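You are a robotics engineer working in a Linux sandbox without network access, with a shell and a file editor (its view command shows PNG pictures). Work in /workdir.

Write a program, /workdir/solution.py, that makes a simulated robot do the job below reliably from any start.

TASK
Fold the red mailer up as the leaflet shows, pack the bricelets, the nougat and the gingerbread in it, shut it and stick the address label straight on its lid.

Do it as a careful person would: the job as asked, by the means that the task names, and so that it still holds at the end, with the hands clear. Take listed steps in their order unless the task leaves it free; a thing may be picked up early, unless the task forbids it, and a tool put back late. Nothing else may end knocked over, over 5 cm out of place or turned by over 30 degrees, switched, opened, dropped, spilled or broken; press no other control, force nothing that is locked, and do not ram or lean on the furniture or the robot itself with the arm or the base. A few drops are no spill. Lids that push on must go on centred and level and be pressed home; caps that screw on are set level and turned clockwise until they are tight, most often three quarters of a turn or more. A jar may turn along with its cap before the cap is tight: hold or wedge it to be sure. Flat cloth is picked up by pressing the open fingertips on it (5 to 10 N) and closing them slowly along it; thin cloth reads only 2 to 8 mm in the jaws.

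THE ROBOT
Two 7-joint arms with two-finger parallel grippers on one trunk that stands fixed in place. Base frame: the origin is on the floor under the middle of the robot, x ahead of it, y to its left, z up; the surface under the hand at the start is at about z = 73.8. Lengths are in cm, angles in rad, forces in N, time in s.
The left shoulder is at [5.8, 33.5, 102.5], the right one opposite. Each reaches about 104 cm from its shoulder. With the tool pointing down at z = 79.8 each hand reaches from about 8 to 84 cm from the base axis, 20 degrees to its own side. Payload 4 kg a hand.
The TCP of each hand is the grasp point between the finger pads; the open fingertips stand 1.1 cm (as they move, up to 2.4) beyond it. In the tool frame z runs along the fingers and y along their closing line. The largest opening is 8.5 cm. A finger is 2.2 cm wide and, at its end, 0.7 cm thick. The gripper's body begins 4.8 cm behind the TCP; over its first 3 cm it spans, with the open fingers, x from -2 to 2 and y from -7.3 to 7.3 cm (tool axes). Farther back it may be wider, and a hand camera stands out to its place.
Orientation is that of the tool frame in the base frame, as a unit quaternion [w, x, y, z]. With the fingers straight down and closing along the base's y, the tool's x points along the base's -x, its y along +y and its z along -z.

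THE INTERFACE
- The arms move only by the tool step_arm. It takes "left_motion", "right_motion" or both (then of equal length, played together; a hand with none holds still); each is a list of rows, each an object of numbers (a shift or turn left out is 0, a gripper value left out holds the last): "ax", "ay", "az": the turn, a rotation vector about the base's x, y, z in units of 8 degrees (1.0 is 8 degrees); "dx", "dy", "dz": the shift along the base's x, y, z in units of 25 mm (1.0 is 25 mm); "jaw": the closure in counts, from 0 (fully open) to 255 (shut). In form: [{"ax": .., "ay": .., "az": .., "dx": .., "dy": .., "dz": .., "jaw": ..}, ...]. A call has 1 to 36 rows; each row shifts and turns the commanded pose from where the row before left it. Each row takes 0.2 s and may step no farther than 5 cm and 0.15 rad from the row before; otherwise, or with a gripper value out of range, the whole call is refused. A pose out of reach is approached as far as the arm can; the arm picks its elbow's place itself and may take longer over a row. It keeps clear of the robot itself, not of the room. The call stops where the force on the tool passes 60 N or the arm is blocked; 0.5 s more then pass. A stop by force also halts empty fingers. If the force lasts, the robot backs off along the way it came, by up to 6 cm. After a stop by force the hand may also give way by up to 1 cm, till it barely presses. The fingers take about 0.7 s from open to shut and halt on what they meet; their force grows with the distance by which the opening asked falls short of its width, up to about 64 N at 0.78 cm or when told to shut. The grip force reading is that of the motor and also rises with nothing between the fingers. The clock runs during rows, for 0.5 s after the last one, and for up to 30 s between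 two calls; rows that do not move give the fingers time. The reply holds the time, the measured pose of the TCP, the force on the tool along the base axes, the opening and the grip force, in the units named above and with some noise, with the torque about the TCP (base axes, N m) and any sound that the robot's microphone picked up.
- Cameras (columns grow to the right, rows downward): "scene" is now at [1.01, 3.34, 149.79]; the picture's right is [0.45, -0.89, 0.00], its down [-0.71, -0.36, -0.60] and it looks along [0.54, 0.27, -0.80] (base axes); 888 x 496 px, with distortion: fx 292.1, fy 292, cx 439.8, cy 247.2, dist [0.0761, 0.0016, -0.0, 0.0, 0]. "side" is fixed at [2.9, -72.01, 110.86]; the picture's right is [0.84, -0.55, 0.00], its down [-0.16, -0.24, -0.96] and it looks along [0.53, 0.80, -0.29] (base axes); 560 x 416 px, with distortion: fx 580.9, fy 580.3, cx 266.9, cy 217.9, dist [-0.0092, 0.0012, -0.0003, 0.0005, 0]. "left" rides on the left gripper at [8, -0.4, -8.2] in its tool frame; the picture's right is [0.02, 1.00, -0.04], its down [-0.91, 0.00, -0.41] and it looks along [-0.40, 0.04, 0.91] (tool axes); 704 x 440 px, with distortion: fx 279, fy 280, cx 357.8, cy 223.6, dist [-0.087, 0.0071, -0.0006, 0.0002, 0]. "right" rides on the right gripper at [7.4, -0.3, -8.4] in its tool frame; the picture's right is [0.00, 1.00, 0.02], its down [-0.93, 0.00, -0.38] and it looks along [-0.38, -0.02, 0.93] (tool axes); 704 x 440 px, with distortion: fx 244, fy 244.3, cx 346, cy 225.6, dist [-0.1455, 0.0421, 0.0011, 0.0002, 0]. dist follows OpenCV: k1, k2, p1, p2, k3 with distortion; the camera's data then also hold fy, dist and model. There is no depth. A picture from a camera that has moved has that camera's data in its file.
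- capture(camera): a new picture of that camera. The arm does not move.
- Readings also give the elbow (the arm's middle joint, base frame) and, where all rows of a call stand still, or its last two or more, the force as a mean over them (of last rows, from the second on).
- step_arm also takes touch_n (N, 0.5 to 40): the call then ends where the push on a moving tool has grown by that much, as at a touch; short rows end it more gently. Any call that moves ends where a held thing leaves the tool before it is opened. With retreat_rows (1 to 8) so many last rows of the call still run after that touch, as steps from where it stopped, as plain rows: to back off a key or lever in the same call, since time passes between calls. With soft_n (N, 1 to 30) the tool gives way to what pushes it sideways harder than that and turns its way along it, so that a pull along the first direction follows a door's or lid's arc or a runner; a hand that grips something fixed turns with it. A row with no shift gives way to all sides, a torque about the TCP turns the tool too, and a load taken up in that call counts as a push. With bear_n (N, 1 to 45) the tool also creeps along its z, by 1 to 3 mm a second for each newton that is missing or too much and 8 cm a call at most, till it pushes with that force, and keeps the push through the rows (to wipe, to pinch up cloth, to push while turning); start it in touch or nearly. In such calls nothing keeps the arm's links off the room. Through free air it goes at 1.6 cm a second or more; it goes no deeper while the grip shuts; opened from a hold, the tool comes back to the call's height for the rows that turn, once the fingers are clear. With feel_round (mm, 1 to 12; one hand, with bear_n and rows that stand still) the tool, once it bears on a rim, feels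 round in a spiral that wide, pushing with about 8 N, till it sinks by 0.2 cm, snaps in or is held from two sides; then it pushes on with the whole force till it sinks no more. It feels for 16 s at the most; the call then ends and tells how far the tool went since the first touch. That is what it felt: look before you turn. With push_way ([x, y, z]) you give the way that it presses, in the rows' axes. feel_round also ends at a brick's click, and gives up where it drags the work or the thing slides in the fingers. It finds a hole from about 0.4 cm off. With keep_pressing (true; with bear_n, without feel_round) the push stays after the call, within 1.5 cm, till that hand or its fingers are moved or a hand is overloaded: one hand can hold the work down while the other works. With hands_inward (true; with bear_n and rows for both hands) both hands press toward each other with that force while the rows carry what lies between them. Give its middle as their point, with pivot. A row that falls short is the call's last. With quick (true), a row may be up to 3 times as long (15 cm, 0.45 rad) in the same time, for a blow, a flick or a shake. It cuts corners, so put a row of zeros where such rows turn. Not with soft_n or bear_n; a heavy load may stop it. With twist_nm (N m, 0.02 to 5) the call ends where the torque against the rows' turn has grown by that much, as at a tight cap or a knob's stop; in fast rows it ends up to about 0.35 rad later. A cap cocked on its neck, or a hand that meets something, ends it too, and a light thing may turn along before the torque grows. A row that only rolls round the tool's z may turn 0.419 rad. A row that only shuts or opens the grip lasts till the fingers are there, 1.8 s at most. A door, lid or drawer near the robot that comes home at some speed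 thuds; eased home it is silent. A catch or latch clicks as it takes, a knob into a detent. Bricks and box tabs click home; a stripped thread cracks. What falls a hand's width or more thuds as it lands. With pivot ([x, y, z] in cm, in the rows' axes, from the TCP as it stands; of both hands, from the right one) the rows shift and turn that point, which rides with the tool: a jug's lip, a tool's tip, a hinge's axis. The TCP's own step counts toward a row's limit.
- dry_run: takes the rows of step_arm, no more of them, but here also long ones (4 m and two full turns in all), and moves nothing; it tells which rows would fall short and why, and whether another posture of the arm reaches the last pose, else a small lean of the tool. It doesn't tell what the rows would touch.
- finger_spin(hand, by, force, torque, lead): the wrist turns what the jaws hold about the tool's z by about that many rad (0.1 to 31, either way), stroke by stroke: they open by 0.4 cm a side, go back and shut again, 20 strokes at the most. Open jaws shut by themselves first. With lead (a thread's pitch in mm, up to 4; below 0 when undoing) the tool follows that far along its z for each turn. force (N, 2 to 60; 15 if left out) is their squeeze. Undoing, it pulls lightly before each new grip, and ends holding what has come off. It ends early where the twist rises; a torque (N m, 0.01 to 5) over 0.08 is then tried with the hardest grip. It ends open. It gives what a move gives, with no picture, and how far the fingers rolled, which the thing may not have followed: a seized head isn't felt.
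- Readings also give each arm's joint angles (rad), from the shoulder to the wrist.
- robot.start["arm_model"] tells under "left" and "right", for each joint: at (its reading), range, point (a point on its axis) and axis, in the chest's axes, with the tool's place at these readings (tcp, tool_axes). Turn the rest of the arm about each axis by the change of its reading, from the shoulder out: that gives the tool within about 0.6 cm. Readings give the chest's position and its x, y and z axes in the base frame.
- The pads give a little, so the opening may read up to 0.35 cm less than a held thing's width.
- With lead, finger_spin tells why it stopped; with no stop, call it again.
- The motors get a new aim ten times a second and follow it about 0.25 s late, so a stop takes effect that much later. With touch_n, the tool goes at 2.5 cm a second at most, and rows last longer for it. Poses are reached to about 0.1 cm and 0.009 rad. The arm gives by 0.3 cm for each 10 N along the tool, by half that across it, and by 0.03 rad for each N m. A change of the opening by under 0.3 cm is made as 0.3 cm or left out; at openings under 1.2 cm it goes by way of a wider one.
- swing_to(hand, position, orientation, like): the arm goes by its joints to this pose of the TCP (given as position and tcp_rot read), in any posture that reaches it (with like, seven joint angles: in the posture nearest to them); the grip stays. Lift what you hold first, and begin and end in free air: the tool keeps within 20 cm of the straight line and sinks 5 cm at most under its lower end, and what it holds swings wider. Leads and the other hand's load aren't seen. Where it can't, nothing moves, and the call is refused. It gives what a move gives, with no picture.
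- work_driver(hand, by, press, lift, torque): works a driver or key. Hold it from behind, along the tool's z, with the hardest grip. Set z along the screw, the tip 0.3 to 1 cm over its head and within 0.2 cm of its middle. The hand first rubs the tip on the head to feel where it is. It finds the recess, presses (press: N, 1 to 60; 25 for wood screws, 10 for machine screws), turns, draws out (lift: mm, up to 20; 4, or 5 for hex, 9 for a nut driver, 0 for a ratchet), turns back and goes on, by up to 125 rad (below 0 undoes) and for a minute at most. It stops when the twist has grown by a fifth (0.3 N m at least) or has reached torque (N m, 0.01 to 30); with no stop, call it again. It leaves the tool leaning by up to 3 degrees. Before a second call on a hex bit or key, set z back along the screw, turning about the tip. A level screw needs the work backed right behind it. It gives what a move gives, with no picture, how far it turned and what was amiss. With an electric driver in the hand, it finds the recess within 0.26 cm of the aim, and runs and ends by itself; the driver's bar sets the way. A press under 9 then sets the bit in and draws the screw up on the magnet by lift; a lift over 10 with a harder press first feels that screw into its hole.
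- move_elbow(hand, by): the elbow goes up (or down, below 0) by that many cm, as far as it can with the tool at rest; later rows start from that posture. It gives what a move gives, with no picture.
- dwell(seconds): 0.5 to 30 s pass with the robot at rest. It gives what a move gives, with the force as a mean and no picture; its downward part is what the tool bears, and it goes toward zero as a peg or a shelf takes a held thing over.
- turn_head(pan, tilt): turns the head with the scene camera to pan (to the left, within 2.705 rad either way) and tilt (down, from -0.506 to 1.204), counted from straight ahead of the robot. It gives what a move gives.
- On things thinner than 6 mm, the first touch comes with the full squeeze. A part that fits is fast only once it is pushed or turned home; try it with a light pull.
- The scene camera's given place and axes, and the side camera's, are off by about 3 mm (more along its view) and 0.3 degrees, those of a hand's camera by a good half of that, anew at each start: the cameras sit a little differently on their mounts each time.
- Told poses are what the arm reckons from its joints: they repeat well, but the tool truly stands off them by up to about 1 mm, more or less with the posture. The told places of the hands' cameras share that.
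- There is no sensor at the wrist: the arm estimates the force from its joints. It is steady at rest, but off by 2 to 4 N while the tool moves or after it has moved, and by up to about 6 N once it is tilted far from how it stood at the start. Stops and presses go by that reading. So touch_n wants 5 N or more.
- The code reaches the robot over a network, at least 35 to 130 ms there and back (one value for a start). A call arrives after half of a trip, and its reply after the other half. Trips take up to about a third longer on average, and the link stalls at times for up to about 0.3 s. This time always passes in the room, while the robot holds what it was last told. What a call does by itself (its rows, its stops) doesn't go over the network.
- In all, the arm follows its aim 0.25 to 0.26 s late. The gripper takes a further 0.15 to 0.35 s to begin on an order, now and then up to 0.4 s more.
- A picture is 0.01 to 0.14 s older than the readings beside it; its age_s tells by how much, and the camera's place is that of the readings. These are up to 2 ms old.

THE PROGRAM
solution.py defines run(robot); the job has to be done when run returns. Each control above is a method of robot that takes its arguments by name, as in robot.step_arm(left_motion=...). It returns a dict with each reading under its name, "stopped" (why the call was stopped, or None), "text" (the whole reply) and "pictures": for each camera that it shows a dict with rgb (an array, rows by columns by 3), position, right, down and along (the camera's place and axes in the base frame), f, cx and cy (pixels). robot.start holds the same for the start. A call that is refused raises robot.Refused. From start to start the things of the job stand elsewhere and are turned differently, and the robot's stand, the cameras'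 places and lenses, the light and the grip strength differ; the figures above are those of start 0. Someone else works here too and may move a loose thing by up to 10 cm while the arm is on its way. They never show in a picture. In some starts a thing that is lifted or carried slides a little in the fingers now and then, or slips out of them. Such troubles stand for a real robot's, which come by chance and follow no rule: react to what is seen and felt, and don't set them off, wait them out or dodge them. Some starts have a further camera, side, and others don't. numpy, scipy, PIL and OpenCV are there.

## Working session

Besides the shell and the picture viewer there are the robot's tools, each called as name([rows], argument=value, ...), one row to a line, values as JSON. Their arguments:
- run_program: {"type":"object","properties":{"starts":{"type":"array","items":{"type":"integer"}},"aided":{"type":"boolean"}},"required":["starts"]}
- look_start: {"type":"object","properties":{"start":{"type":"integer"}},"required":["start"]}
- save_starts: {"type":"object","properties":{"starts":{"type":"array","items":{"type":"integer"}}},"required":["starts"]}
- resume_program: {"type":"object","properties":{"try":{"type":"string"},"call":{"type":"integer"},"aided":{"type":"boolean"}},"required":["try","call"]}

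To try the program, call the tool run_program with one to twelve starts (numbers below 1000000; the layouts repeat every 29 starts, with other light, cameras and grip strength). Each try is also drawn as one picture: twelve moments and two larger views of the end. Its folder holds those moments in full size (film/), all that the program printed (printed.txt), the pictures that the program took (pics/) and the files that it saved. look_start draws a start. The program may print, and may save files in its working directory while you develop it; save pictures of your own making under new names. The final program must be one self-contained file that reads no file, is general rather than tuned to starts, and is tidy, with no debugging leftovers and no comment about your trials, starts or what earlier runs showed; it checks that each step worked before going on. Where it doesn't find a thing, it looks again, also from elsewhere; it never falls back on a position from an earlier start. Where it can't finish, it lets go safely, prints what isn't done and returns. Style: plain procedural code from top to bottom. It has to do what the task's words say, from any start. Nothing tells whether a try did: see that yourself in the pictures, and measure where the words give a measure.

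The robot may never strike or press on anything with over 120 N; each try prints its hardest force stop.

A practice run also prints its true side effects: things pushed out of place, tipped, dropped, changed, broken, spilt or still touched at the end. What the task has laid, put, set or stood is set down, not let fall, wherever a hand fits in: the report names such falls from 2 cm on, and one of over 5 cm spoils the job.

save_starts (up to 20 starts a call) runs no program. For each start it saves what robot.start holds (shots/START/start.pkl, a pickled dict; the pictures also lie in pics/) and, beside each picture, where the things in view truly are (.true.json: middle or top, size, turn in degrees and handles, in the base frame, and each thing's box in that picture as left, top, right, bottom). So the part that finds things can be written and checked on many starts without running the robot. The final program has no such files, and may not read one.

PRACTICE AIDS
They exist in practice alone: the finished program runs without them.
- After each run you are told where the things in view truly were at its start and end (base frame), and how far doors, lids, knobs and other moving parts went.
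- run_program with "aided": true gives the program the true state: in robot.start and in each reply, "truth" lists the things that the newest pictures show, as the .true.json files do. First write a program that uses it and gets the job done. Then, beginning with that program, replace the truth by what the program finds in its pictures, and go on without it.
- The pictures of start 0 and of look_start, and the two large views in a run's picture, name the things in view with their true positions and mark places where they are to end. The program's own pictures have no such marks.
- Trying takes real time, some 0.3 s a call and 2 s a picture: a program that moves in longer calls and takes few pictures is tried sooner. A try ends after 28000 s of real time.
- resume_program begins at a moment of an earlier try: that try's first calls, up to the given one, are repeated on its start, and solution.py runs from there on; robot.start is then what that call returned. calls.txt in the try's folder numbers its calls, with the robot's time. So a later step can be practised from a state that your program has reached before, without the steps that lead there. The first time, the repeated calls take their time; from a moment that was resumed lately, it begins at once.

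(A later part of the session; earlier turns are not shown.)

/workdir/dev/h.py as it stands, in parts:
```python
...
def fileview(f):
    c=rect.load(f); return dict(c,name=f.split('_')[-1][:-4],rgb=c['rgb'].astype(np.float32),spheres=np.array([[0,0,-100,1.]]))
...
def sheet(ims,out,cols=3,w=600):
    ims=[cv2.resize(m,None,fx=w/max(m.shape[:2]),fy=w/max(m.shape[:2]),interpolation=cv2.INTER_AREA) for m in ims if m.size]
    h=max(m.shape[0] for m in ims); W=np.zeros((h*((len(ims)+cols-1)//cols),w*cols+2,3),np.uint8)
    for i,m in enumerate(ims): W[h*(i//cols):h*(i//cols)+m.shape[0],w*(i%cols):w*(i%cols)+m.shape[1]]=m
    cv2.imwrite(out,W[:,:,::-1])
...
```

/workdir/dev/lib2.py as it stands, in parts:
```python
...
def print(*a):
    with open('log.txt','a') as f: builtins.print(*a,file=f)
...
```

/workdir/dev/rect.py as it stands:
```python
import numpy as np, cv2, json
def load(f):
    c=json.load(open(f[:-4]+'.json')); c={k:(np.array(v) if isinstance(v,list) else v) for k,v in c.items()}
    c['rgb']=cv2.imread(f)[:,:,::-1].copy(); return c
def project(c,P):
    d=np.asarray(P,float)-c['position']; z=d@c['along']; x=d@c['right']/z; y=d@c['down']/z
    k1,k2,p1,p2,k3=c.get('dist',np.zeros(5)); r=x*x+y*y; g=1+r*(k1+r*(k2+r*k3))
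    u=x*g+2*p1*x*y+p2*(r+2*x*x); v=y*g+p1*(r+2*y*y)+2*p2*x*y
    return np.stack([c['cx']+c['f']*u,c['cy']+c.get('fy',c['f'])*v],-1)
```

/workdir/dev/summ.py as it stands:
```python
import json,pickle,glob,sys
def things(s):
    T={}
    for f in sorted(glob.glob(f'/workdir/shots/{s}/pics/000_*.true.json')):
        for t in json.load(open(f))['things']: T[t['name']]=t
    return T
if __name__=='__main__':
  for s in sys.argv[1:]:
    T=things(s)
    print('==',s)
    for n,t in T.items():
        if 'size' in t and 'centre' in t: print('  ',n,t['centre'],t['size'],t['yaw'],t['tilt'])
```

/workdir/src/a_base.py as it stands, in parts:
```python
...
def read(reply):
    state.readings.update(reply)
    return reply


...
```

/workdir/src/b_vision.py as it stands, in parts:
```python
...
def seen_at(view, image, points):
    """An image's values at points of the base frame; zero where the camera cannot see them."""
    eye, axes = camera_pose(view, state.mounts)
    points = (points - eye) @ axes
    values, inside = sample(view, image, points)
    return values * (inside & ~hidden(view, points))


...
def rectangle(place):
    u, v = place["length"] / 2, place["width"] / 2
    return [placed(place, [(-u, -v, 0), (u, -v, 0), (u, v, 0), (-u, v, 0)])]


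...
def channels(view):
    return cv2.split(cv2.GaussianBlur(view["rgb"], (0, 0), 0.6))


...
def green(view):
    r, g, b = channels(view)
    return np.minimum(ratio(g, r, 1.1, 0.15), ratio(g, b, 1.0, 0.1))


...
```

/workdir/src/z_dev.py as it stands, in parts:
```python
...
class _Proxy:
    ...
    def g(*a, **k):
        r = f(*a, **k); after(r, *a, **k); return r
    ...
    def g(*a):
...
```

```bash
cd /workdir && W=130 dev/lg 050 2 8 | sed -E 's/\| \(.*//' ; W=130 dev/lg 050 2 9 '=gin' | tail -1; python3 - <<'EOF'
import glob,re
# map calls to pics
def pic(run,call):
    n=0
    caps=[int(l.split()[0]) for l in open(f'runs/{run}/calls.txt') if l.strip().endswith('capture') ]
    fs=sorted(glob.glob(f'runs/{run}/pics/*.png'))
    return len(caps),len(fs)
print(pic('050_start2',285))
EOF
ls runs/050_start2/pics/ | grep png | awk -F_ '$1>285 && $1<345' | tr '\n' ' '
```

```text
STEP 8 pack ('nougat',) call 262 t 486.6  
#263 pick:838 R(34.8 -6.5 12.1) g8.51/0.0 F(-2 -1 2) 
=nougat x=53.17 y=-39.43 z=76.50 length=11.0 width=3.75 yaw=-0.3 fit=1.00 | err (-0.0 -0.0 0.8) -0.3 [11.1, 3.9, 1.6] t0
#265 pick:850 R(35.4 0.0 3.6) g5.12/0.1 F(1 -1 1) 
=nougat x=53.33 y=-39.39 z=76.50 length=11.0 width=3.76 yaw=-0.1 fit=1.00 | err (0.1 0.0 0.8) -0.1 [11.1, 3.9, 1.6] t0
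#267 pick:852 R(35.4 -0.0 0.6) g5.12/0.2 F(1 0 3) 
#268 gauge:813 R(35.4 -0.0 0.5) g4.45/0.1 F(1 0 3) 
#269 gauge:815 R(36.3 0.1 0.5) g4.45/0.0 F(-2 -1 1) 
=nougat x=53.43 y=-40.04 z=76.50 length=11.1 width=3.75 yaw=-0.7 fit=1.00 | err (0.1 -0.0 0.8) -0.7 [11.1, 3.9, 1.6] t0
#271 gauge:815 R(34.6 -0.0 0.5) g4.45/0.1 F(2 0 1) 
=nougat x=53.37 y=-38.92 z=76.50 length=11.1 width=3.74 yaw=0.1 fit=1.00 | err (0.2 -0.0 0.8) 0.1 [11.1, 3.9, 1.6] t0
#273 squeeze:826 R(34.9 0.1 0.4) g4.13/0.0 F(-1 0 1) 
#274 squeeze:827 R(34.9 0.1 0.4) g3.76/9.6 F(0 0 1) 
#275 pick:854 R(34.9 0.0 3.0) g3.76/9.7 F(0 -1 -1) 
#276 pack:881 R(27.1 -2.1 3.5) g3.76/9.5 F(2 -2 0) 
=box x=53.15 y=-4.02 yaw=-90.0 back=90.7 lid=-3.8 tuck=2.7 fit=1.00 
#278 pack:885 R(18.0 -2.0 9.6) g3.76/9.5 F(-1 -1 -1) 
#279 pack:885 R(0.1 -1.9 9.5) g3.76/9.8 F(-2 -1 0) 
#280 pack:885 R(0.0 -0.3 7.0) g3.76/9.5 F(1 -1 0) 
#281 pack:887 R(-0.0 0.2 2.7) g3.76/9.6 F(0 0 1) 
#282 pack:888 R(-0.1 0.2 2.8) g4.51/0.1 F(1 0 1) 
#283 pack:891 R(0.0 -2.0 12.0) g4.51/0.1 F(-1 -2 0) 
#284 pack:892 R(6.0 -2.0 12.0) g8.51/0.2 F(-1 -1 0) 
=nougat x=53.26 y=-4.10 z=78.29 yaw=-89.9 length=10.9 width=3.62 fit=1.00 | err (-0.1 -0.1 0.7) 0.1 [11.1, 3.9, 1.6] t0
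#286 pack:894 R(26.0 -2.0 12.0) g8.51/0.1 F(-2 0 1) 
STEP 9 pack ('gingerbread',) call 286 t 517.5  
=gingerbread x=53.39 y=-4.16 z=79.89 yaw=-90.4 length=10.3 width=5.97 fit=0.96 | err (-0.0 0.0 0.7) -0.4 [10.8, 6.0, 1.5] t0
(97, 101)
293_right.png 296_right.png 298_right.png 302_right.png 304_right.png 310_scene.png 318_right.png 321_right.png 323_right.png 327_right.png 329_right.png 335_scene.png 343_right.png 
```

```bash
cd /workdir && cat dev/x_exp.py; python3 - <<'EOF'
import glob,collections,numpy as np
for f in sorted(glob.glob('runs/051_*/log.txt')):
    D=collections.defaultdict(list)
    for l in open(f):
        if l.startswith('EXP'):
            p=l.split(); a,g0,g,F,t,c=map(float,p[-6:]); D[p[1]].append((p[2:-6],a,g0,g,F,t,c))
    for n,r in D.items():
        print(f[9:16],n,end=': ')
        for i in range(len(r[0][0])):
            ks=sorted({x[0][i] for x in r})
            if '0.29' in ks and '0.22' in ks:
                for k in ks:
                    x=np.array([x[1:] for x in r if x[0][i]==k]); ev=(x[:,3]-70*(x[:,2]-x[:,0])>7)
                    print(f"{k}: a{np.median(x[:,0]):.2f} g{np.median(x[:,2]):.2f} F{np.median(x[:,3]):.1f} {ev.sum()}/{len(x)}",end=' | ')
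        print()
EOF
```

```text
def make_room():
    import random
    work_at(state.box); rnd = random.Random(1)
    for name in CARTONS:
        s = pick(name); W = s['width']
        go(RIGHT, over_carton(s, 0.4, state.aim[RIGHT][2]))
        W = min(W, gap(RIGHT) + 0.06); off = 0
        for k in range(110):
            d, step, pre, row = rnd.choice((0.08, 0.15, 0.22, 0.29)), rnd.choice((0.35, 0.6, 1.3)), rnd.choice('ctn'), rnd.choice('jm')
            G = W - d + step; play = (G - W) / 2; way = -1 if off > 0 else 1
            go(RIGHT, here(RIGHT, opening=G))
            if pre != 'c':
                off += way * (play + 0.15 if pre == 't' else 0.7 * play)
                go(RIGHT, over_carton(shifted(s, (0, off, 0), yaw=s['yaw'] + rnd.uniform(-1.5, 1.5)), 0.4, G), step=0.4)
            t, g0 = state.readings['t'], gap(RIGHT)
            go(RIGHT, here(RIGHT, (0, 0, 0 if row == 'j' else 0.06 * (1 if fingertips(RIGHT)[2] < 0.4 else -1)), W - d))
            F = state.readings['right_grip_force']; tx = state.readings['text']
            _log('EXP', name, d, step, pre, row, f"{W - d:.2f} {g0:.2f} {gap(RIGHT):.2f} {F:.1f} {state.readings['t'] - t:.1f}", int('crack' in tx or 'left the tool' in tx))
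            if F < 0.5 and d > 0.2: W -= 0.15


start30 bricelets: 0.08: a5.13 g5.19 F3.5 1/23 | 0.15: a5.06 g5.19 F7.7 0/28 | 0.22: a4.99 g5.19 F12.7 0/28 | 0.29: a4.92 g5.19 F14.7 0/31 | 
start30 nougat: 0.08: a3.68 g3.77 F4.2 0/21 | 0.15: a3.61 g3.77 F8.6 0/27 | 0.22: a3.54 g3.77 F13.8 0/40 | 0.29: a3.47 g3.77 F15.0 0/22 | 
start30 gingerbread: 0.08: a5.12 g5.19 F3.7 0/25 | 0.15: a5.05 g5.19 F8.0 2/27 | 0.22: a4.98 g5.19 F11.1 0/31 | 0.29: a4.91 g5.19 F14.5 0/27 | 
start4/ bricelets: 0.08: a5.15 g5.21 F0.8 0/23 | 0.15: a5.08 g5.21 F3.8 1/28 | 0.22: a5.01 g5.21 F6.5 1/28 | 0.29: a4.94 g5.21 F10.1 0/31 | 
start4/ nougat: 0.08: a4.22 g4.29 F2.3 0/21 | 0.15: a4.15 g4.24 F5.1 1/27 | 0.22: a4.08 g4.24 F6.5 0/40 | 0.29: a4.01 g4.24 F9.9 0/22 | 
start4/ gingerbread: 0.08: a5.30 g5.37 F1.7 0/25 | 0.15: a5.23 g5.37 F5.8 1/27 | 0.22: a5.16 g5.37 F7.6 0/31 | 0.29: a5.09 g5.32 F10.6 0/27 | 
start5/ bricelets: 0.08: a5.06 g5.16 F4.4 5/23 | 0.15: a4.99 g5.16 F7.2 1/28 | 0.22: a4.92 g5.16 F12.2 0/28 | 0.29: a4.85 g5.11 F17.5 0/31 | 
start5/ nougat: 0.08: a3.82 g3.91 F3.0 0/21 | 0.15: a3.75 g3.89 F6.0 10/27 | 0.22: a3.68 g3.89 F9.9 0/40 | 0.29: a3.61 g3.84 F13.1 0/22 | 
start5/ gingerbread: 0.08: a5.40 g5.52 F3.7 1/25 | 0.15: a5.33 g5.52 F6.8 0/27 | 0.22: a5.26 g5.47 F12.6 0/31 | 0.29: a5.19 g5.47 F15.9 0/27 | 
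```

```bash
cd /workdir && python3 - <<'EOF'
import pickle,glob,re
for s in (2,5,6,7,8,9):
    fs=sorted(glob.glob(f'runs/050_start{s}/state*.pkl'),key=lambda f:int(re.findall(r'(\d+)\.pkl',f)[0]))
    print(s,[{k:round(float(v),2) for k,v in pickle.load(open(f,'rb'))['widths'].items()} for f in (fs[2],fs[-1])])
EOF
grep -E 'squeeze|gauge|pick:85[02]' runs/050_start2/log.txt | awk '{print $2,$6}' | sed 's/[a-z]*:8//' | tr '\n' ' '; echo; grep '^=bri' runs/050_start2/log.txt | grep -o 'width=[0-9.]*' | tr '\n' ' '; python3 - <<'EOF'
import glob,collections,numpy as np
print()
for f in sorted(glob.glob('/workdir/runs/051_*/log.txt')):
    D=collections.defaultdict(list)
    for l in open(f):
        if l.startswith('EXP'):
            p=l.split(); a,g0,g,F,t,c=map(float,p[-6:]); D[p[1]].append(g0-a-float(p[3]))
    print(f[17:24],[(round(np.mean(v),2),round(np.std(v),2),round(min(v),2),round(max(v),2)) for v in D.values()])
EOF
```

```text
2 [{'bricelets': 5.39, 'nougat': 3.89}, {'bricelets': 5.39, 'nougat': 3.89, 'gingerbread': 5.94}]
5 [{'nougat': 3.91}, {'nougat': 3.91, 'bricelets': 5.18}]
6 [{'bricelets': 5.22}, {'bricelets': 5.27, 'nougat': 3.87, 'gingerbread': 5.61}]
7 [{'gingerbread': 5.39}, {'gingerbread': 5.39, 'bricelets': 5.22}]
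8 [{}, {'bricelets': 5.22}]
9 [{'gingerbread': 5.03}, {'gingerbread': 5.04, 'bricelets': 5.24, 'nougat': 4.2}]
50 g6.53/0.1 52 g6.53/0.2 13 g5.84/0.1 15 g5.84/0.1 15 g5.84/0.1 26 g5.52/0.1 27 g5.25/0.1 26 g5.52/0.0 27 g5.15/2.3 50 g5.25/0.2 52 g5.25/0.1 13 g4.56/0.0 15 g4.56/0.0 15 g4.56/0.1 26 g4.03/0.0 27 g3.76/7.7 50 g6.53/0.4 52 g6.53/0.1 13 g5.79/0.1 15 g5.84/0.1 15 g5.84/0.2 26 g5.52/0.0 27 g5.25/0.0 26 g5.52/0.0 27 g5.15/2.8 50 g5.12/0.1 52 g5.12/0.2 13 g4.45/0.1 15 g4.45/0.0 15 g4.45/0.1 26 g4.13/0.0 27 g3.76/9.6 50 g7.23/0.1 52 g7.23/0.2 13 g6.56/0.3 15 g6.53/0.1 15 g6.53/0.2 26 g6.11/0.1 27 g5.89/9.9 
width=5.07 width=5.14 width=5.15 width=5.10 width=4.87 width=5.09 width=5.09 width=5.06 width=5.03 width=5.04 width=5.10 
_start3 [(np.float64(0.02), np.float64(0.05), -0.1, 0.13), (np.float64(0.01), np.float64(0.05), -0.12, 0.11), (np.float64(0.02), np.float64(0.05), -0.14, 0.12)]
_start4 [(np.float64(0.03), np.float64(0.05), -0.08, 0.14), (np.float64(0.01), np.float64(0.05), -0.14, 0.13), (np.float64(0.02), np.float64(0.05), -0.12, 0.13)]
_start5 [(np.float64(0.02), np.float64(0.04), -0.11, 0.13), (np.float64(0.01), np.float64(0.05), -0.14, 0.12), (np.float64(0.01), np.float64(0.04), -0.09, 0.13)]
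```

```bash
cd /workdir && python3 - <<'EOF'
import glob,re
for f in sorted(glob.glob('runs/04[6-9]*/log.txt')+glob.glob('runs/05[01]*/log.txt')):
    L=open(f).read().split('\n'); out=[]
    for i,l in enumerate(L):
        if ' gauge:' in l and ' gauge:' in L[i+1] and L[i+2][0]=='=':
            m=re.search(r'\[\S+ (\S+),',L[i+2]); g=float(re.search(r' g(\S+)/',L[i+3])[1])
            if m: out.append(f"{L[i+2][1]}{g-float(m[1]):.2f}")
    if out: print(f[5:-8],' '.join(out))
EOF
cat src/c_find.py | sed -n '58,103p'; grep -A1 'pack:892' runs/050_start{5,7,8}/log.txt | grep '=nou' | cut -c1-170
```

```text
046_start0 b0.69 b0.63 b0.60 n0.81 n0.65 n0.52 g0.72 g0.49 g0.43
046_start1 b0.64 b0.64 b0.64 b0.56 n0.87 n0.84 n0.84 g0.80 g0.84 g0.84
046_start4 b0.63 b0.63 b0.63 n0.53 n0.61 n0.61 g0.59 g0.65 g0.65
050_start2 b0.64 n0.66 b0.64 n0.55 g0.53
050_start5 n0.85 b0.73 n0.83
050_start6 b0.60 b0.60 n0.72 g0.69
050_start7 g0.72 b0.61 n0.68
050_start8 b0.69 n0.71 n0.22
050_start9 g0.82 b0.65 n0.83 g0.78 g0.38
051_start30 b0.60 n0.53 g0.64
051_start4 b0.63 n0.59 g0.59
051_start5 b0.63 n0.90 g0.81


def spot_carton(name, view):
    """A carton's rough place from one picture."""
    points = level(state.table + CARTON_HEIGHT)
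    length, width = CARTONS[name]
    colour = COLOURS.get(name)
    values = seen_at(view, colour(view), points) if colour else 3 * paleness(view, points)
    away = np.linalg.norm(local(state.label, points)[..., :2] - (0, 3), axis=-1) > 16
    guess = {**densest(points, np.clip(values, 0, 1) * on_table(points) * away, 2.5), "length": length, "width": width}
    colour = colour or pale_at({**guess, "yaw": 0, "length": 6, "width": 6})
    guesses = [{**guess, "yaw": yaw} for yaw in range(0, 180, 15)]
    return measure_carton(name, view, match_area([view], colour, rectangle, guesses, {"x": 2, "y": 2, "yaw": 10}, 12))


def measure_carton(name, view, guess):
    colour = COLOURS.get(name) or pale_at(guess)
    place = match_outline([view], colour, rectangle, guess, {"x": 1, "y": 1, "yaw": 10, "length": 0.8, "width": 0.4})
    a, b, c, d = rectangle(place)[0]
    filled = (seen_at(view, colour(view), np.linspace(np.linspace(a, b, 25), np.linspace(d, c, 25), 15)) > 0).mean()
    sized = np.allclose((place["length"], place["width"]), CARTONS[name], rtol=0.1, atol=1.2)
    return {**place, "fit": place["fit"] * (filled > 0.4) * sized}


def spot_label(view):
    """The label's white part, found with the red band and the dark feeder behind it."""
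    points = level(state.table + FEEDER_HEIGHT)
    pale = np.clip(paleness(view, points), -0.5, 0.5).astype(np.float32)
    redness = (seen_at(view, red(view), points) > 0).astype(np.float32)
    offsets = np.stack(np.meshgrid(span(-12, 12, 0.5), span(-12, 12, 0.5), [0]), -1)[:, :, 0]
    results = []
    for yaw in range(-180, 1, 6):
        u, v, _ = np.moveaxis(offsets @ turn(UP, yaw), -1, 0)
        white, band, feeder = [1.0 * ((abs(u) < 5) & (v > a) & (v < b)) for a, b in ((-3.7, 3.7), (3.7, 5.5), (5.5, 10))]
        scores = cv2.filter2D(pale, -1, white - feeder) + cv2.filter2D(redness, -1, 2 * band - feeder)
        results.append((scores.max(), yaw, *points.reshape(-1, 3)[np.argmax(scores)]))
    _, yaw, x, y, z = max(results)
    return measure_label([view], {"x": x, "y": y, "z": z, "yaw": yaw, "length": 10, "width": 9.1 - BAND})


def measure_label(views, guess):
    spread = {"x": 2, "y": 2, "yaw": 20}
    place = match_area(views, pale_at(guess), rectangle, [guess], spread, 12)
    return match_outline(views, pale_at(place), rectangle, place, {**spread, "z": 0.05, "length": 0.2, "width": 0.2})


runs/050_start5/log.txt-=nougat x=52.65 y=3.49 z=76.85 yaw=-89.6 length=10.8 width=3.72 | err (-0.1 0.1 0.8) -0.6 [11.3, 3.9, 1.5] t0
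runs/050_start7/log.txt-=nougat x=53.37 y=15.38 z=76.37 yaw=-49.6 length=11.5 width=4.00 | err (-0.2 11.8 0.7) 40.4 [11.3, 3.9, 1.5] t0
runs/050_start8/log.txt-=nougat x=53.32 y=-4.89 z=78.30 yaw=-90.4 length=10.9 width=3.32 | err (-0.1 0.0 0.7) -0.4 [11.4, 4.0, 1.5] t0
```

```bash
cd /workdir && cat src/b_vision.py
```

```text
# ---------------------------------------------------------------- seeing

def robot_spheres():
    """Spheres (x, y, z, radius) that cover both arms."""
    spheres = []
    for side in SIDES:
        tcp, tool = pose(side)
        half, tip = gap(side) / 2, finger_length(gap(side))
        parts = [(0, 0, -7, 3.2), (0, 0, -11, 4.6), (-3.5, 0, -10.3, 3.5), (8.4, 0, -10, 3), (5, 0, -16, 6.3)]
        parts += [(0, 0, z, 5.3) for z in span(-16, -31, 4)]
        for k in (-1, 1):
            parts += [(0, k * (half + 0.6), tip - back, 1.5) for back in (0.8, 2, 3.2)]
            parts += [(0, k * (half + 1.6), tip - 5.2, 2.6), (0, k * (4 + half / 5), -6.3, 3.1)]
        spheres += [(*(tcp + tool @ part[:3]), part[3]) for part in np.array(parts)]
        elbow = vec(*state.readings[HAND[side] + "_elbow"])
        for end in (tcp - 31 * tool[:, 2], shoulder(side)):
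            spheres += [(*point, 6) for point in np.linspace(elbow, end, 10)]
    return np.array(spheres)


def look(*cameras):
    """New pictures, each with its camera's name and the arms' places."""
    views = []
    for camera in cameras:
        name = HAND.get(camera, camera)
        view = dict(state.robot.capture(camera=name)["pictures"][name])
        view.update(name=name, rgb=np.asarray(view["rgb"], np.float32), spheres=robot_spheres())
        views.append(view)
    return views


def camera_pose(view, mounts):
    """The camera's place and axes, corrected for how it sits on its mount."""
    error = vec(*[mounts.get((view["name"], k), 0) for k in range(6)])
    axes = unit([view["right"], view["down"], view["along"]]).T
    return vec(*view["position"]) + axes @ error[:3], axes @ cv2.Rodrigues(np.radians(error[3:]))[0]


def sample(view, image, points):
    """An image's values at points of the camera frame, and whether they lie inside the picture."""
    depth = np.maximum(points[..., 2], 1e-3)
    x, y = points[..., 0] / depth, points[..., 1] / depth
    k1, k2, p1, p2, k3 = view.get("dist", np.zeros(5))
    r = np.minimum(x * x + y * y, 9)
    gain = 1 + r * (k1 + r * (k2 + r * k3))
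    column = view["cx"] + view["f"] * (x * gain + 2 * p1 * x * y + p2 * (r + 2 * x * x))
    line = view["cy"] + view.get("fy", view["f"]) * (y * gain + p1 * (r + 2 * y * y) + 2 * p2 * x * y)
    inside = (r < 3) & (1 + r * (3 * k1 + r * (5 * k2 + r * 7 * k3)) > 0.2)
    inside &= (column > 1) & (column < image.shape[1] - 2) & (line > 1) & (line < image.shape[0] - 2)
    return map_coordinates(image, [line, column], order=1, mode="nearest"), inside


def hidden(view, points):
    """Whether an arm stands before these points of the camera frame."""
    eye, axes = camera_pose(view, state.mounts)
    centres, radii = (view["spheres"][:, :3] - eye) @ axes, view["spheres"][:, 3]
    tangents = (centres ** 2).sum(1) - radii ** 2
    along = unit(points) @ centres.T
    nearer = along - radii < np.linalg.norm(points, axis=-1, keepdims=True)
    return ((tangents > 4) & (along > 0) & (along ** 2 > tangents) & nearer).any(-1)


def seen_at(view, image, points):
    """An image's values at points of the base frame; zero where the camera cannot see them."""
    eye, axes = camera_pose(view, state.mounts)
    points = (points - eye) @ axes
    values, inside = sample(view, image, points)
    return values * (inside & ~hidden(view, points))


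def edges_in(view, polygons, mounts):
    """The polygons' edges in the camera frame: starts, ends, and inward normals of their planes of sight."""
    eye, axes = camera_pose(view, mounts)
    starts = (np.vstack(polygons) - eye) @ axes
    ends = (np.vstack([part for p in polygons for part in (p[1:], p[:1])]) - eye) @ axes
    middles = (np.repeat([p.mean(0) for p in polygons], [len(p) for p in polygons], 0) - eye) @ axes
    normals = unit(np.cross(starts, ends))
    return starts, ends, normals * np.sign((normals * middles).sum(1, keepdims=True))


def covered(points, polygons, normals):
    """Whether the lines of sight through these points meet one of the convex polygons."""
    within = normals @ points.T > 0
    return np.any([part.all(0) for part in np.split(within, np.cumsum([len(p) for p in polygons])[:-1])], 0)


def match_area(views, colour, shape, guesses, spread, reach):
    """Moves a shape until it covers most of its colour and least of anything else."""
    middle = np.vstack(shape(guesses[0])).mean(0)
    grid = np.stack(np.meshgrid(*[np.linspace(-reach, reach, 81)] * 2), -1).reshape(-1, 2)
    samples = []
    for view in views:
        eye, axes = camera_pose(view, state.mounts)
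        centre = (middle - eye) @ axes
        points = centre + grid @ frame(centre, (1, 0.4, 0))[:, :2].T
        values, inside = sample(view, colour(view), points)
        inside &= ~hidden(view, 1.5 * points)
        samples.append((points[inside], values[inside]))

    def worth(place, guess):
        polygons = shape(place)
        total = -sum(((place[key] - guess[key]) / spread[key]) ** 2 for key in spread)
        for view, (points, values) in zip(views, samples):
            total += values[covered(points, polygons, edges_in(view, polygons, state.mounts)[2])].sum()
        return total

    results = []
    for guess in sorted(guesses, key=lambda g: -worth(g, g))[:3]:
        place, best = guess, worth(guess, guess)
        for size in (1, 1, 0.5, 0.5, 0.25, 0.25, 0.12):
            for key in spread:
                for sign in (-1, 1):
                    while True:
                        trial = {**place, key: place[key] + sign * size * spread[key]}
                        value = worth(trial, guess)
                        if value <= best:
                            break
                        place, best = trial, value
        results.append((best, place))
    return max(results, key=lambda result: result[0])[1]


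def outline_offsets(view, image, polygons, mounts, reach):
    """Points along a shape's outline (edge, part of it, outward direction), and how far outside them its colour ends."""
    starts, ends, normals = edges_in(view, polygons, mounts)
    counts = np.ceil(np.linalg.norm(ends - starts, axis=1) / 0.7).astype(int)
    edge = np.repeat(np.arange(len(counts)), counts)
    part = np.concatenate([(np.arange(n) + 0.5) / n for n in counts])[:, None]
    points, outward = starts[edge] + part * (ends - starts)[edge], -normals[edge]
    free = covered(points - 0.4 * outward, polygons, normals) & sample(view, image, points)[1]
    for away in (0.1, 0.7):
        free &= ~covered(points + away * outward, polygons, normals) & ~hidden(view, points + away * outward)
    points, outward = points[free], outward[free]
    steps = span(-reach - 0.5, reach + 0.5, 0.05)
    profiles, inside = sample(view, image, points[:, None] + steps[:, None] * outward[:, None])
    falls = np.maximum(-gaussian_filter1d(profiles, 2, order=1), 0) * inside
    peaks = steps[np.argmax(falls / (1 + (steps / reach) ** 2), 1)]
    falls = falls * (abs(steps - peaks[:, None]) < 0.45)
    offsets = falls @ steps / (falls.sum(1) + 1e-9)
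    return edge[free], part[free], outward, np.where(falls.sum(1) > 0.6, offsets, np.inf)


def match_outline(views, colour, shape, guess, spread, reaches=(1.5, 1.0, 0.6, 0.4)):
    """Lays a shape's outline exactly on its colour's edges. 'fit' is the share of the outline found there."""
    images = [colour(view) for view in views]
    place, keys = dict(guess), list(spread)
    for reach in reaches:
        trials = [place] + [{**place, key: place[key] + 0.01 * spread[key]} for key in keys]
        shapes = [shape(trial) for trial in trials]
        slopes, offsets = [], []
        for view, image in zip(views, images):
            edge, part, outward, offset = outline_offsets(view, image, shapes[0], {**state.mounts, **place}, reach)
            edges = [edges_in(view, polygons, {**state.mounts, **trial}) for trial, polygons in zip(trials, shapes)]
            moved = np.array([((a + part * (b - a)) * outward).sum(1) for a, b in ((e[0][edge], e[1][edge]) for e in edges)])
            slopes.append(100 * (moved[1:] - moved[0]).T)
            offsets.append(offset)
        slopes, offsets = np.vstack(slopes), np.concatenate(offsets)
        count = len(offsets)
        slopes, offsets = slopes[np.isfinite(offsets)], offsets[np.isfinite(offsets)]
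        strayed = vec(*[(place[key] - guess[key]) / spread[key] for key in keys])
        change = np.zeros(len(keys))
        for _ in range(6):
            weights = 10 / (1 + ((offsets - slopes @ change) / (0.6 * reach)) ** 2) ** 2
            change = np.linalg.solve((slopes.T * weights) @ slopes + np.eye(len(keys)), (slopes.T * weights) @ offsets - strayed)
        place.update({key: place[key] + step * spread[key] for key, step in zip(keys, change)})
        place["fit"] = (abs(offsets - slopes @ change) < 0.3).sum() / max(count, 20)
    return place


def placed(place, points):
    return np.asarray(points, float) @ turn(UP, place["yaw"]).T + vec(place["x"], place["y"], place["z"])


def shifted(place, shift, **changes):
    return {**place, **dict(zip("xyz", placed(place, shift))), **changes}


def apart(a, b):
    return np.hypot(a["x"] - b["x"], a["y"] - b["y"])


def rectangle(place):
    u, v = place["length"] / 2, place["width"] / 2
    return [placed(place, [(-u, -v, 0), (u, -v, 0), (u, v, 0), (-u, v, 0)])]


def level(z):
    """A half-centimetre grid of points over the table, at height z."""
    return np.stack(np.meshgrid(span(15, 95, 0.5), span(-70, 70, 0.5), [z]), -1)[:, :, 0]


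def densest(points, values, size):
    """The point of such a grid with the highest values round it."""
    x, y, z = points.reshape(-1, 3)[np.argmax(cv2.GaussianBlur(values.astype(np.float32), (0, 0), 2 * size))]
    return {"x": x, "y": y, "z": z}


def ratio(a, b, middle, width):
    """From -1 to 1 as a / b passes the middle value."""
    return np.clip(np.log((a + 3) / (b + 3) / middle) / width, -1, 1)


def channels(view):
    return cv2.split(cv2.GaussianBlur(view["rgb"], (0, 0), 0.6))


def red(view):
    r, g, _ = channels(view)
    return ratio(r, g, 1.66, 0.25)


def green(view):
    r, g, b = channels(view)
    return np.minimum(ratio(g, r, 1.1, 0.15), ratio(g, b, 1.0, 0.1))


def blue(view):
    r, g, b = channels(view)
    return np.minimum(ratio(b, r, 1.2, 0.3), ratio(b, g, 1.02, 0.15))


def pale_at(place):
    """The colour of a pale rectangle: nearer in brightness to its inside than to what lies round it."""
    def pale(view):
        _, g, b = channels(view)
        corners = rectangle(place)[0]
        rim = np.vstack([np.linspace(a, b, 20) for a, b in zip(corners, np.roll(corners, 1, 0))]) - corners.mean(0)
        inner = seen_at(view, g + b, corners.mean(0) + 0.7 * rim)
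        outer = seen_at(view, g + b, corners.mean(0) + rim + 3 * unit(rim))
        inner, outer = np.percentile(inner, 80) + 1, np.percentile(outer, 80) + 1
        return ratio(g + b, max(inner, 1.2 * outer) + outer, 0.5, 0.12)
    return pale


# ---------------------------------------------------------------- the mailer's shape

def across(*rows):
    """A symmetric outline from its right half."""
    return list(rows) + [(-u, v) for u, v in reversed(rows)]


def mailer_panels():
    """Each panel of the flat blank: the panel it hangs on, a point and the axis of its crease, its outline."""
    panels = {
        "floor": (None, (0, 0), X, across((9.3, -5.85), (9.3, 5.85))),
        "front": ("floor", (0, -5.85), -X, across((9.07, -12.95), (9.07, -5.85))),
        "back": ("floor", (0, 5.85), X, across((9.07, 5.85), (9.07, 13.05))),
        "lid": ("back", (0, 13.05), X, across((8.5, 13.05), (8.5, 24.45))),
        "tuck": ("lid", (0, 24.45), X, across((8.05, 24.45), (8, 29.3), (7.45, 30.6), (6.1, 31.15))),
    }
    ear = [(9.07, 6.1), (14.45, 6.2), (14.45, 11.25), (11.9, 12.7), (9.07, 12.85)]
    wing = [(8.5, 13.3), (10.3, 13.65), (12.55, 15.15), (14.8, 18), (14.8, 21.7), (8.5, 24.1)]
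    for side in SIDES:
        for name, parent, u, outline in (
                ("front ear", "front", 9.07, [(u, -v) for u, v in ear]),
                ("back ear", "back", 9.07, ear),
                ("wing", "lid", 8.5, wing),
                ("outer", "floor", 9.3, [(9.3, -5.85), (16.5, -5.85), (16.5, 5.85), (9.3, 5.85)]),
                ("top", ("outer", side), 16.5, [(16.5, -5.6), (17, -5.6), (17, 5.6), (16.5, 5.6)]),
                ("inner", ("top", side), 17, [(17, -5.6), (24, -5.25), (24, 5.25), (17, 5.6)])):
            panels[name, side] = (parent, (side * u, 0), -side * Y, [(side * a, b) for a, b in outline])
    return {name: (parent, vec(*point, CARD / 2), axis, np.array([(*p, CARD / 2) for p in outline]))
            for name, (parent, point, axis, outline) in panels.items()}


PANELS = mailer_panels()


def mailer(place):
    """The panels' outlines in the base frame, for a place and the creases' angles."""
    poses = {None: (turn(UP, place["yaw"]), vec(place["x"], place["y"], place["z"]))}
    polygons = []
    for name, (parent, point, axis, outline) in PANELS.items():
        axes, origin = poses[parent]
        folded = axes @ turn(axis, place.get(name, 0))
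        poses[name] = folded, origin + (axes - folded) @ point
        polygons.append(outline @ folded.T + poses[name][1])
    return polygons
```

```bash
cd /workdir && cat >> dev/h.py <<'EOF'
def picof(run,call):
    """picture file of a capture call"""
    d=glob.glob(f'/workdir/runs/{run}')[0]
    caps=[int(l.split()[0]) for l in open(f'{d}/calls.txt') if l.strip().endswith('capture')]
    fs=[f for f in sorted(glob.glob(f'{d}/pics/*.png')) if not f.split('/')[-1].startswith('000')]
    return fs[caps.index(call)-len(caps)]
def callview(run,call):
    v=fileview(picof(run,call)); v['spheres']=pickle.load(open(f'/workdir/runs/{run}/spheres.pkl','rb'))[call]; return v
def loadstate(run,n):
    d=pickle.load(open(f'/workdir/runs/{run}/state{n}.pkl','rb')); vars(state).update(d)
EOF
python3 - <<'EOF'
exec(open('dev/h.py').read())
import re
ims=[]
for s in (5,7,8,9):
    run=f'050_start{s}'; L=[int(l.split()[0][1:])+1 for l in open(f'runs/{run}/log.txt') if 'pack:892' in l]
    v=callview(run,L[1]); im=v['rgb'].astype(np.uint8)[90:330,230:470]; g=((green(v)[90:330,230:470]+1)*127).astype(np.uint8)
    ims+= [im,np.dstack([g]*3)]
sheet(ims,'/tmp/a.png',4,300)
EOF
```

```text
(no output)
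```

View /tmp/a.png

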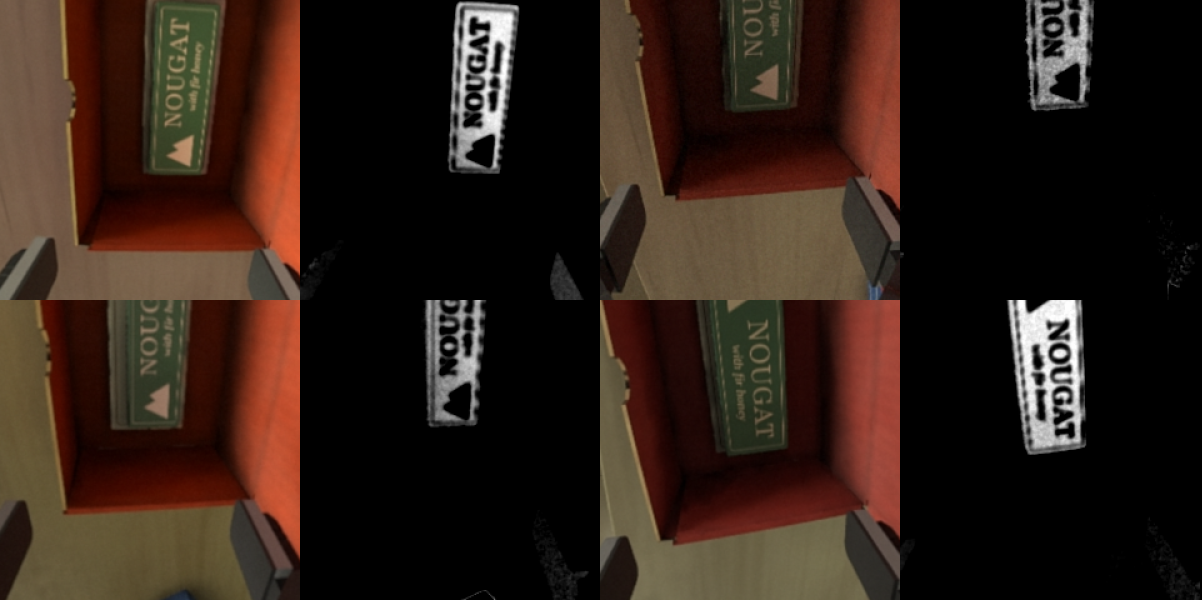

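```bash
cd /workdir && cat > dev/col.py <<'EOF'
exec(open('dev/h.py').read())
import re,os
seen=set()
for d in sorted(glob.glob('runs/04[3-9]_*')+glob.glob('runs/05*')):
    run=d[5:]; s=run.split('start')[1]
    if not os.path.exists(d+'/state1.pkl'): continue
    loadstate(run,1); call=0; prev=''; out=[]
    for l in open(d+'/log.txt'):
        if l[0]=='#': call=int(l.split()[0][1:]); prev=l
        elif l[:4] in('=nou','=gin') and ' pick:' in prev and (s,l[:4]) not in seen:
            p={k:float(v) for k,v in re.findall(r'(\w+)=(-?[\d.]+)',l)}
            if p['fit']<0.6: continue
            seen.add((s,l[:4])); v=callview(run,call+1); r,g,b=channels(v)
            a,b_,c,e=rectangle(p)[0]; P=np.linspace(np.linspace(a,b_,25),np.linspace(e,c,25),15)
            a,b_,c,e=rectangle({**p,'length':p['length']+5,'width':p['width']+5})[0]; Q=np.vstack([np.linspace(a,b_,25),np.linspace(e,c,25)])
            f=lambda im,P,q: np.percentile(seen_at(v,im,P),q)
            col=green if l[1]=='n' else blue
            R=[(g+3)/(r+3),(g+3)/(b+3)] if l[1]=='n' else [(b+3)/(r+3),(b+3)/(g+3)]
            out.append(f"{l[1]} in {f(R[0],P,65):.2f} {f(R[1],P,65):.2f} out {f(R[0],Q,50):.2f} {f(R[1],Q,50):.2f} fill {(seen_at(v,col(v),P)>0).mean():.2f}")
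    if out: print(s,' | '.join(sorted(out)))
EOF
python3 dev/col.py; ls shots | wc -l
```

```text
0 g in 1.87 1.21 out 0.60 0.72 fill 0.67 | n in 1.45 1.59 out 0.83 1.38 fill 0.84
1 g in 2.28 1.50 out 0.73 0.75 fill 0.75 | n in 1.41 1.28 out 0.97 1.33 fill 0.84
11 n in 1.36 1.28 out 0.79 1.21 fill 0.87
3 g in 1.60 1.27 out 0.73 0.81 fill 0.63
4 g in 1.63 1.33 out 0.63 0.80 fill 0.63 | n in 1.28 1.36 out 0.79 1.27 fill 0.80
2 g in 1.56 1.21 out 0.62 0.78 fill 0.52 | n in 1.39 1.68 out 0.81 1.30 fill 0.82
5 n in 1.42 1.63 out 0.83 1.30 fill 0.81
6 g in 1.81 1.35 out 0.59 0.68 fill 0.75 | n in 1.33 1.42 out 0.87 1.50 fill 0.78
7 g in 1.77 1.34 out 0.63 0.73 fill 0.70 | n in 1.30 1.47 out 0.85 1.35 fill 0.78
8 n in 1.27 1.46 out 0.87 1.62 fill 0.75
9 g in 1.68 1.23 out 0.70 0.74 fill 0.67 | n in 1.41 1.42 out 0.94 1.37 fill 0.87
30 g in 1.46 1.23 out 0.55 0.73 fill 0.52 | n in 1.26 1.53 out 0.76 1.37 fill 0.72
5 g in 1.65 1.22 out 0.64 0.77 fill 0.67
12
```

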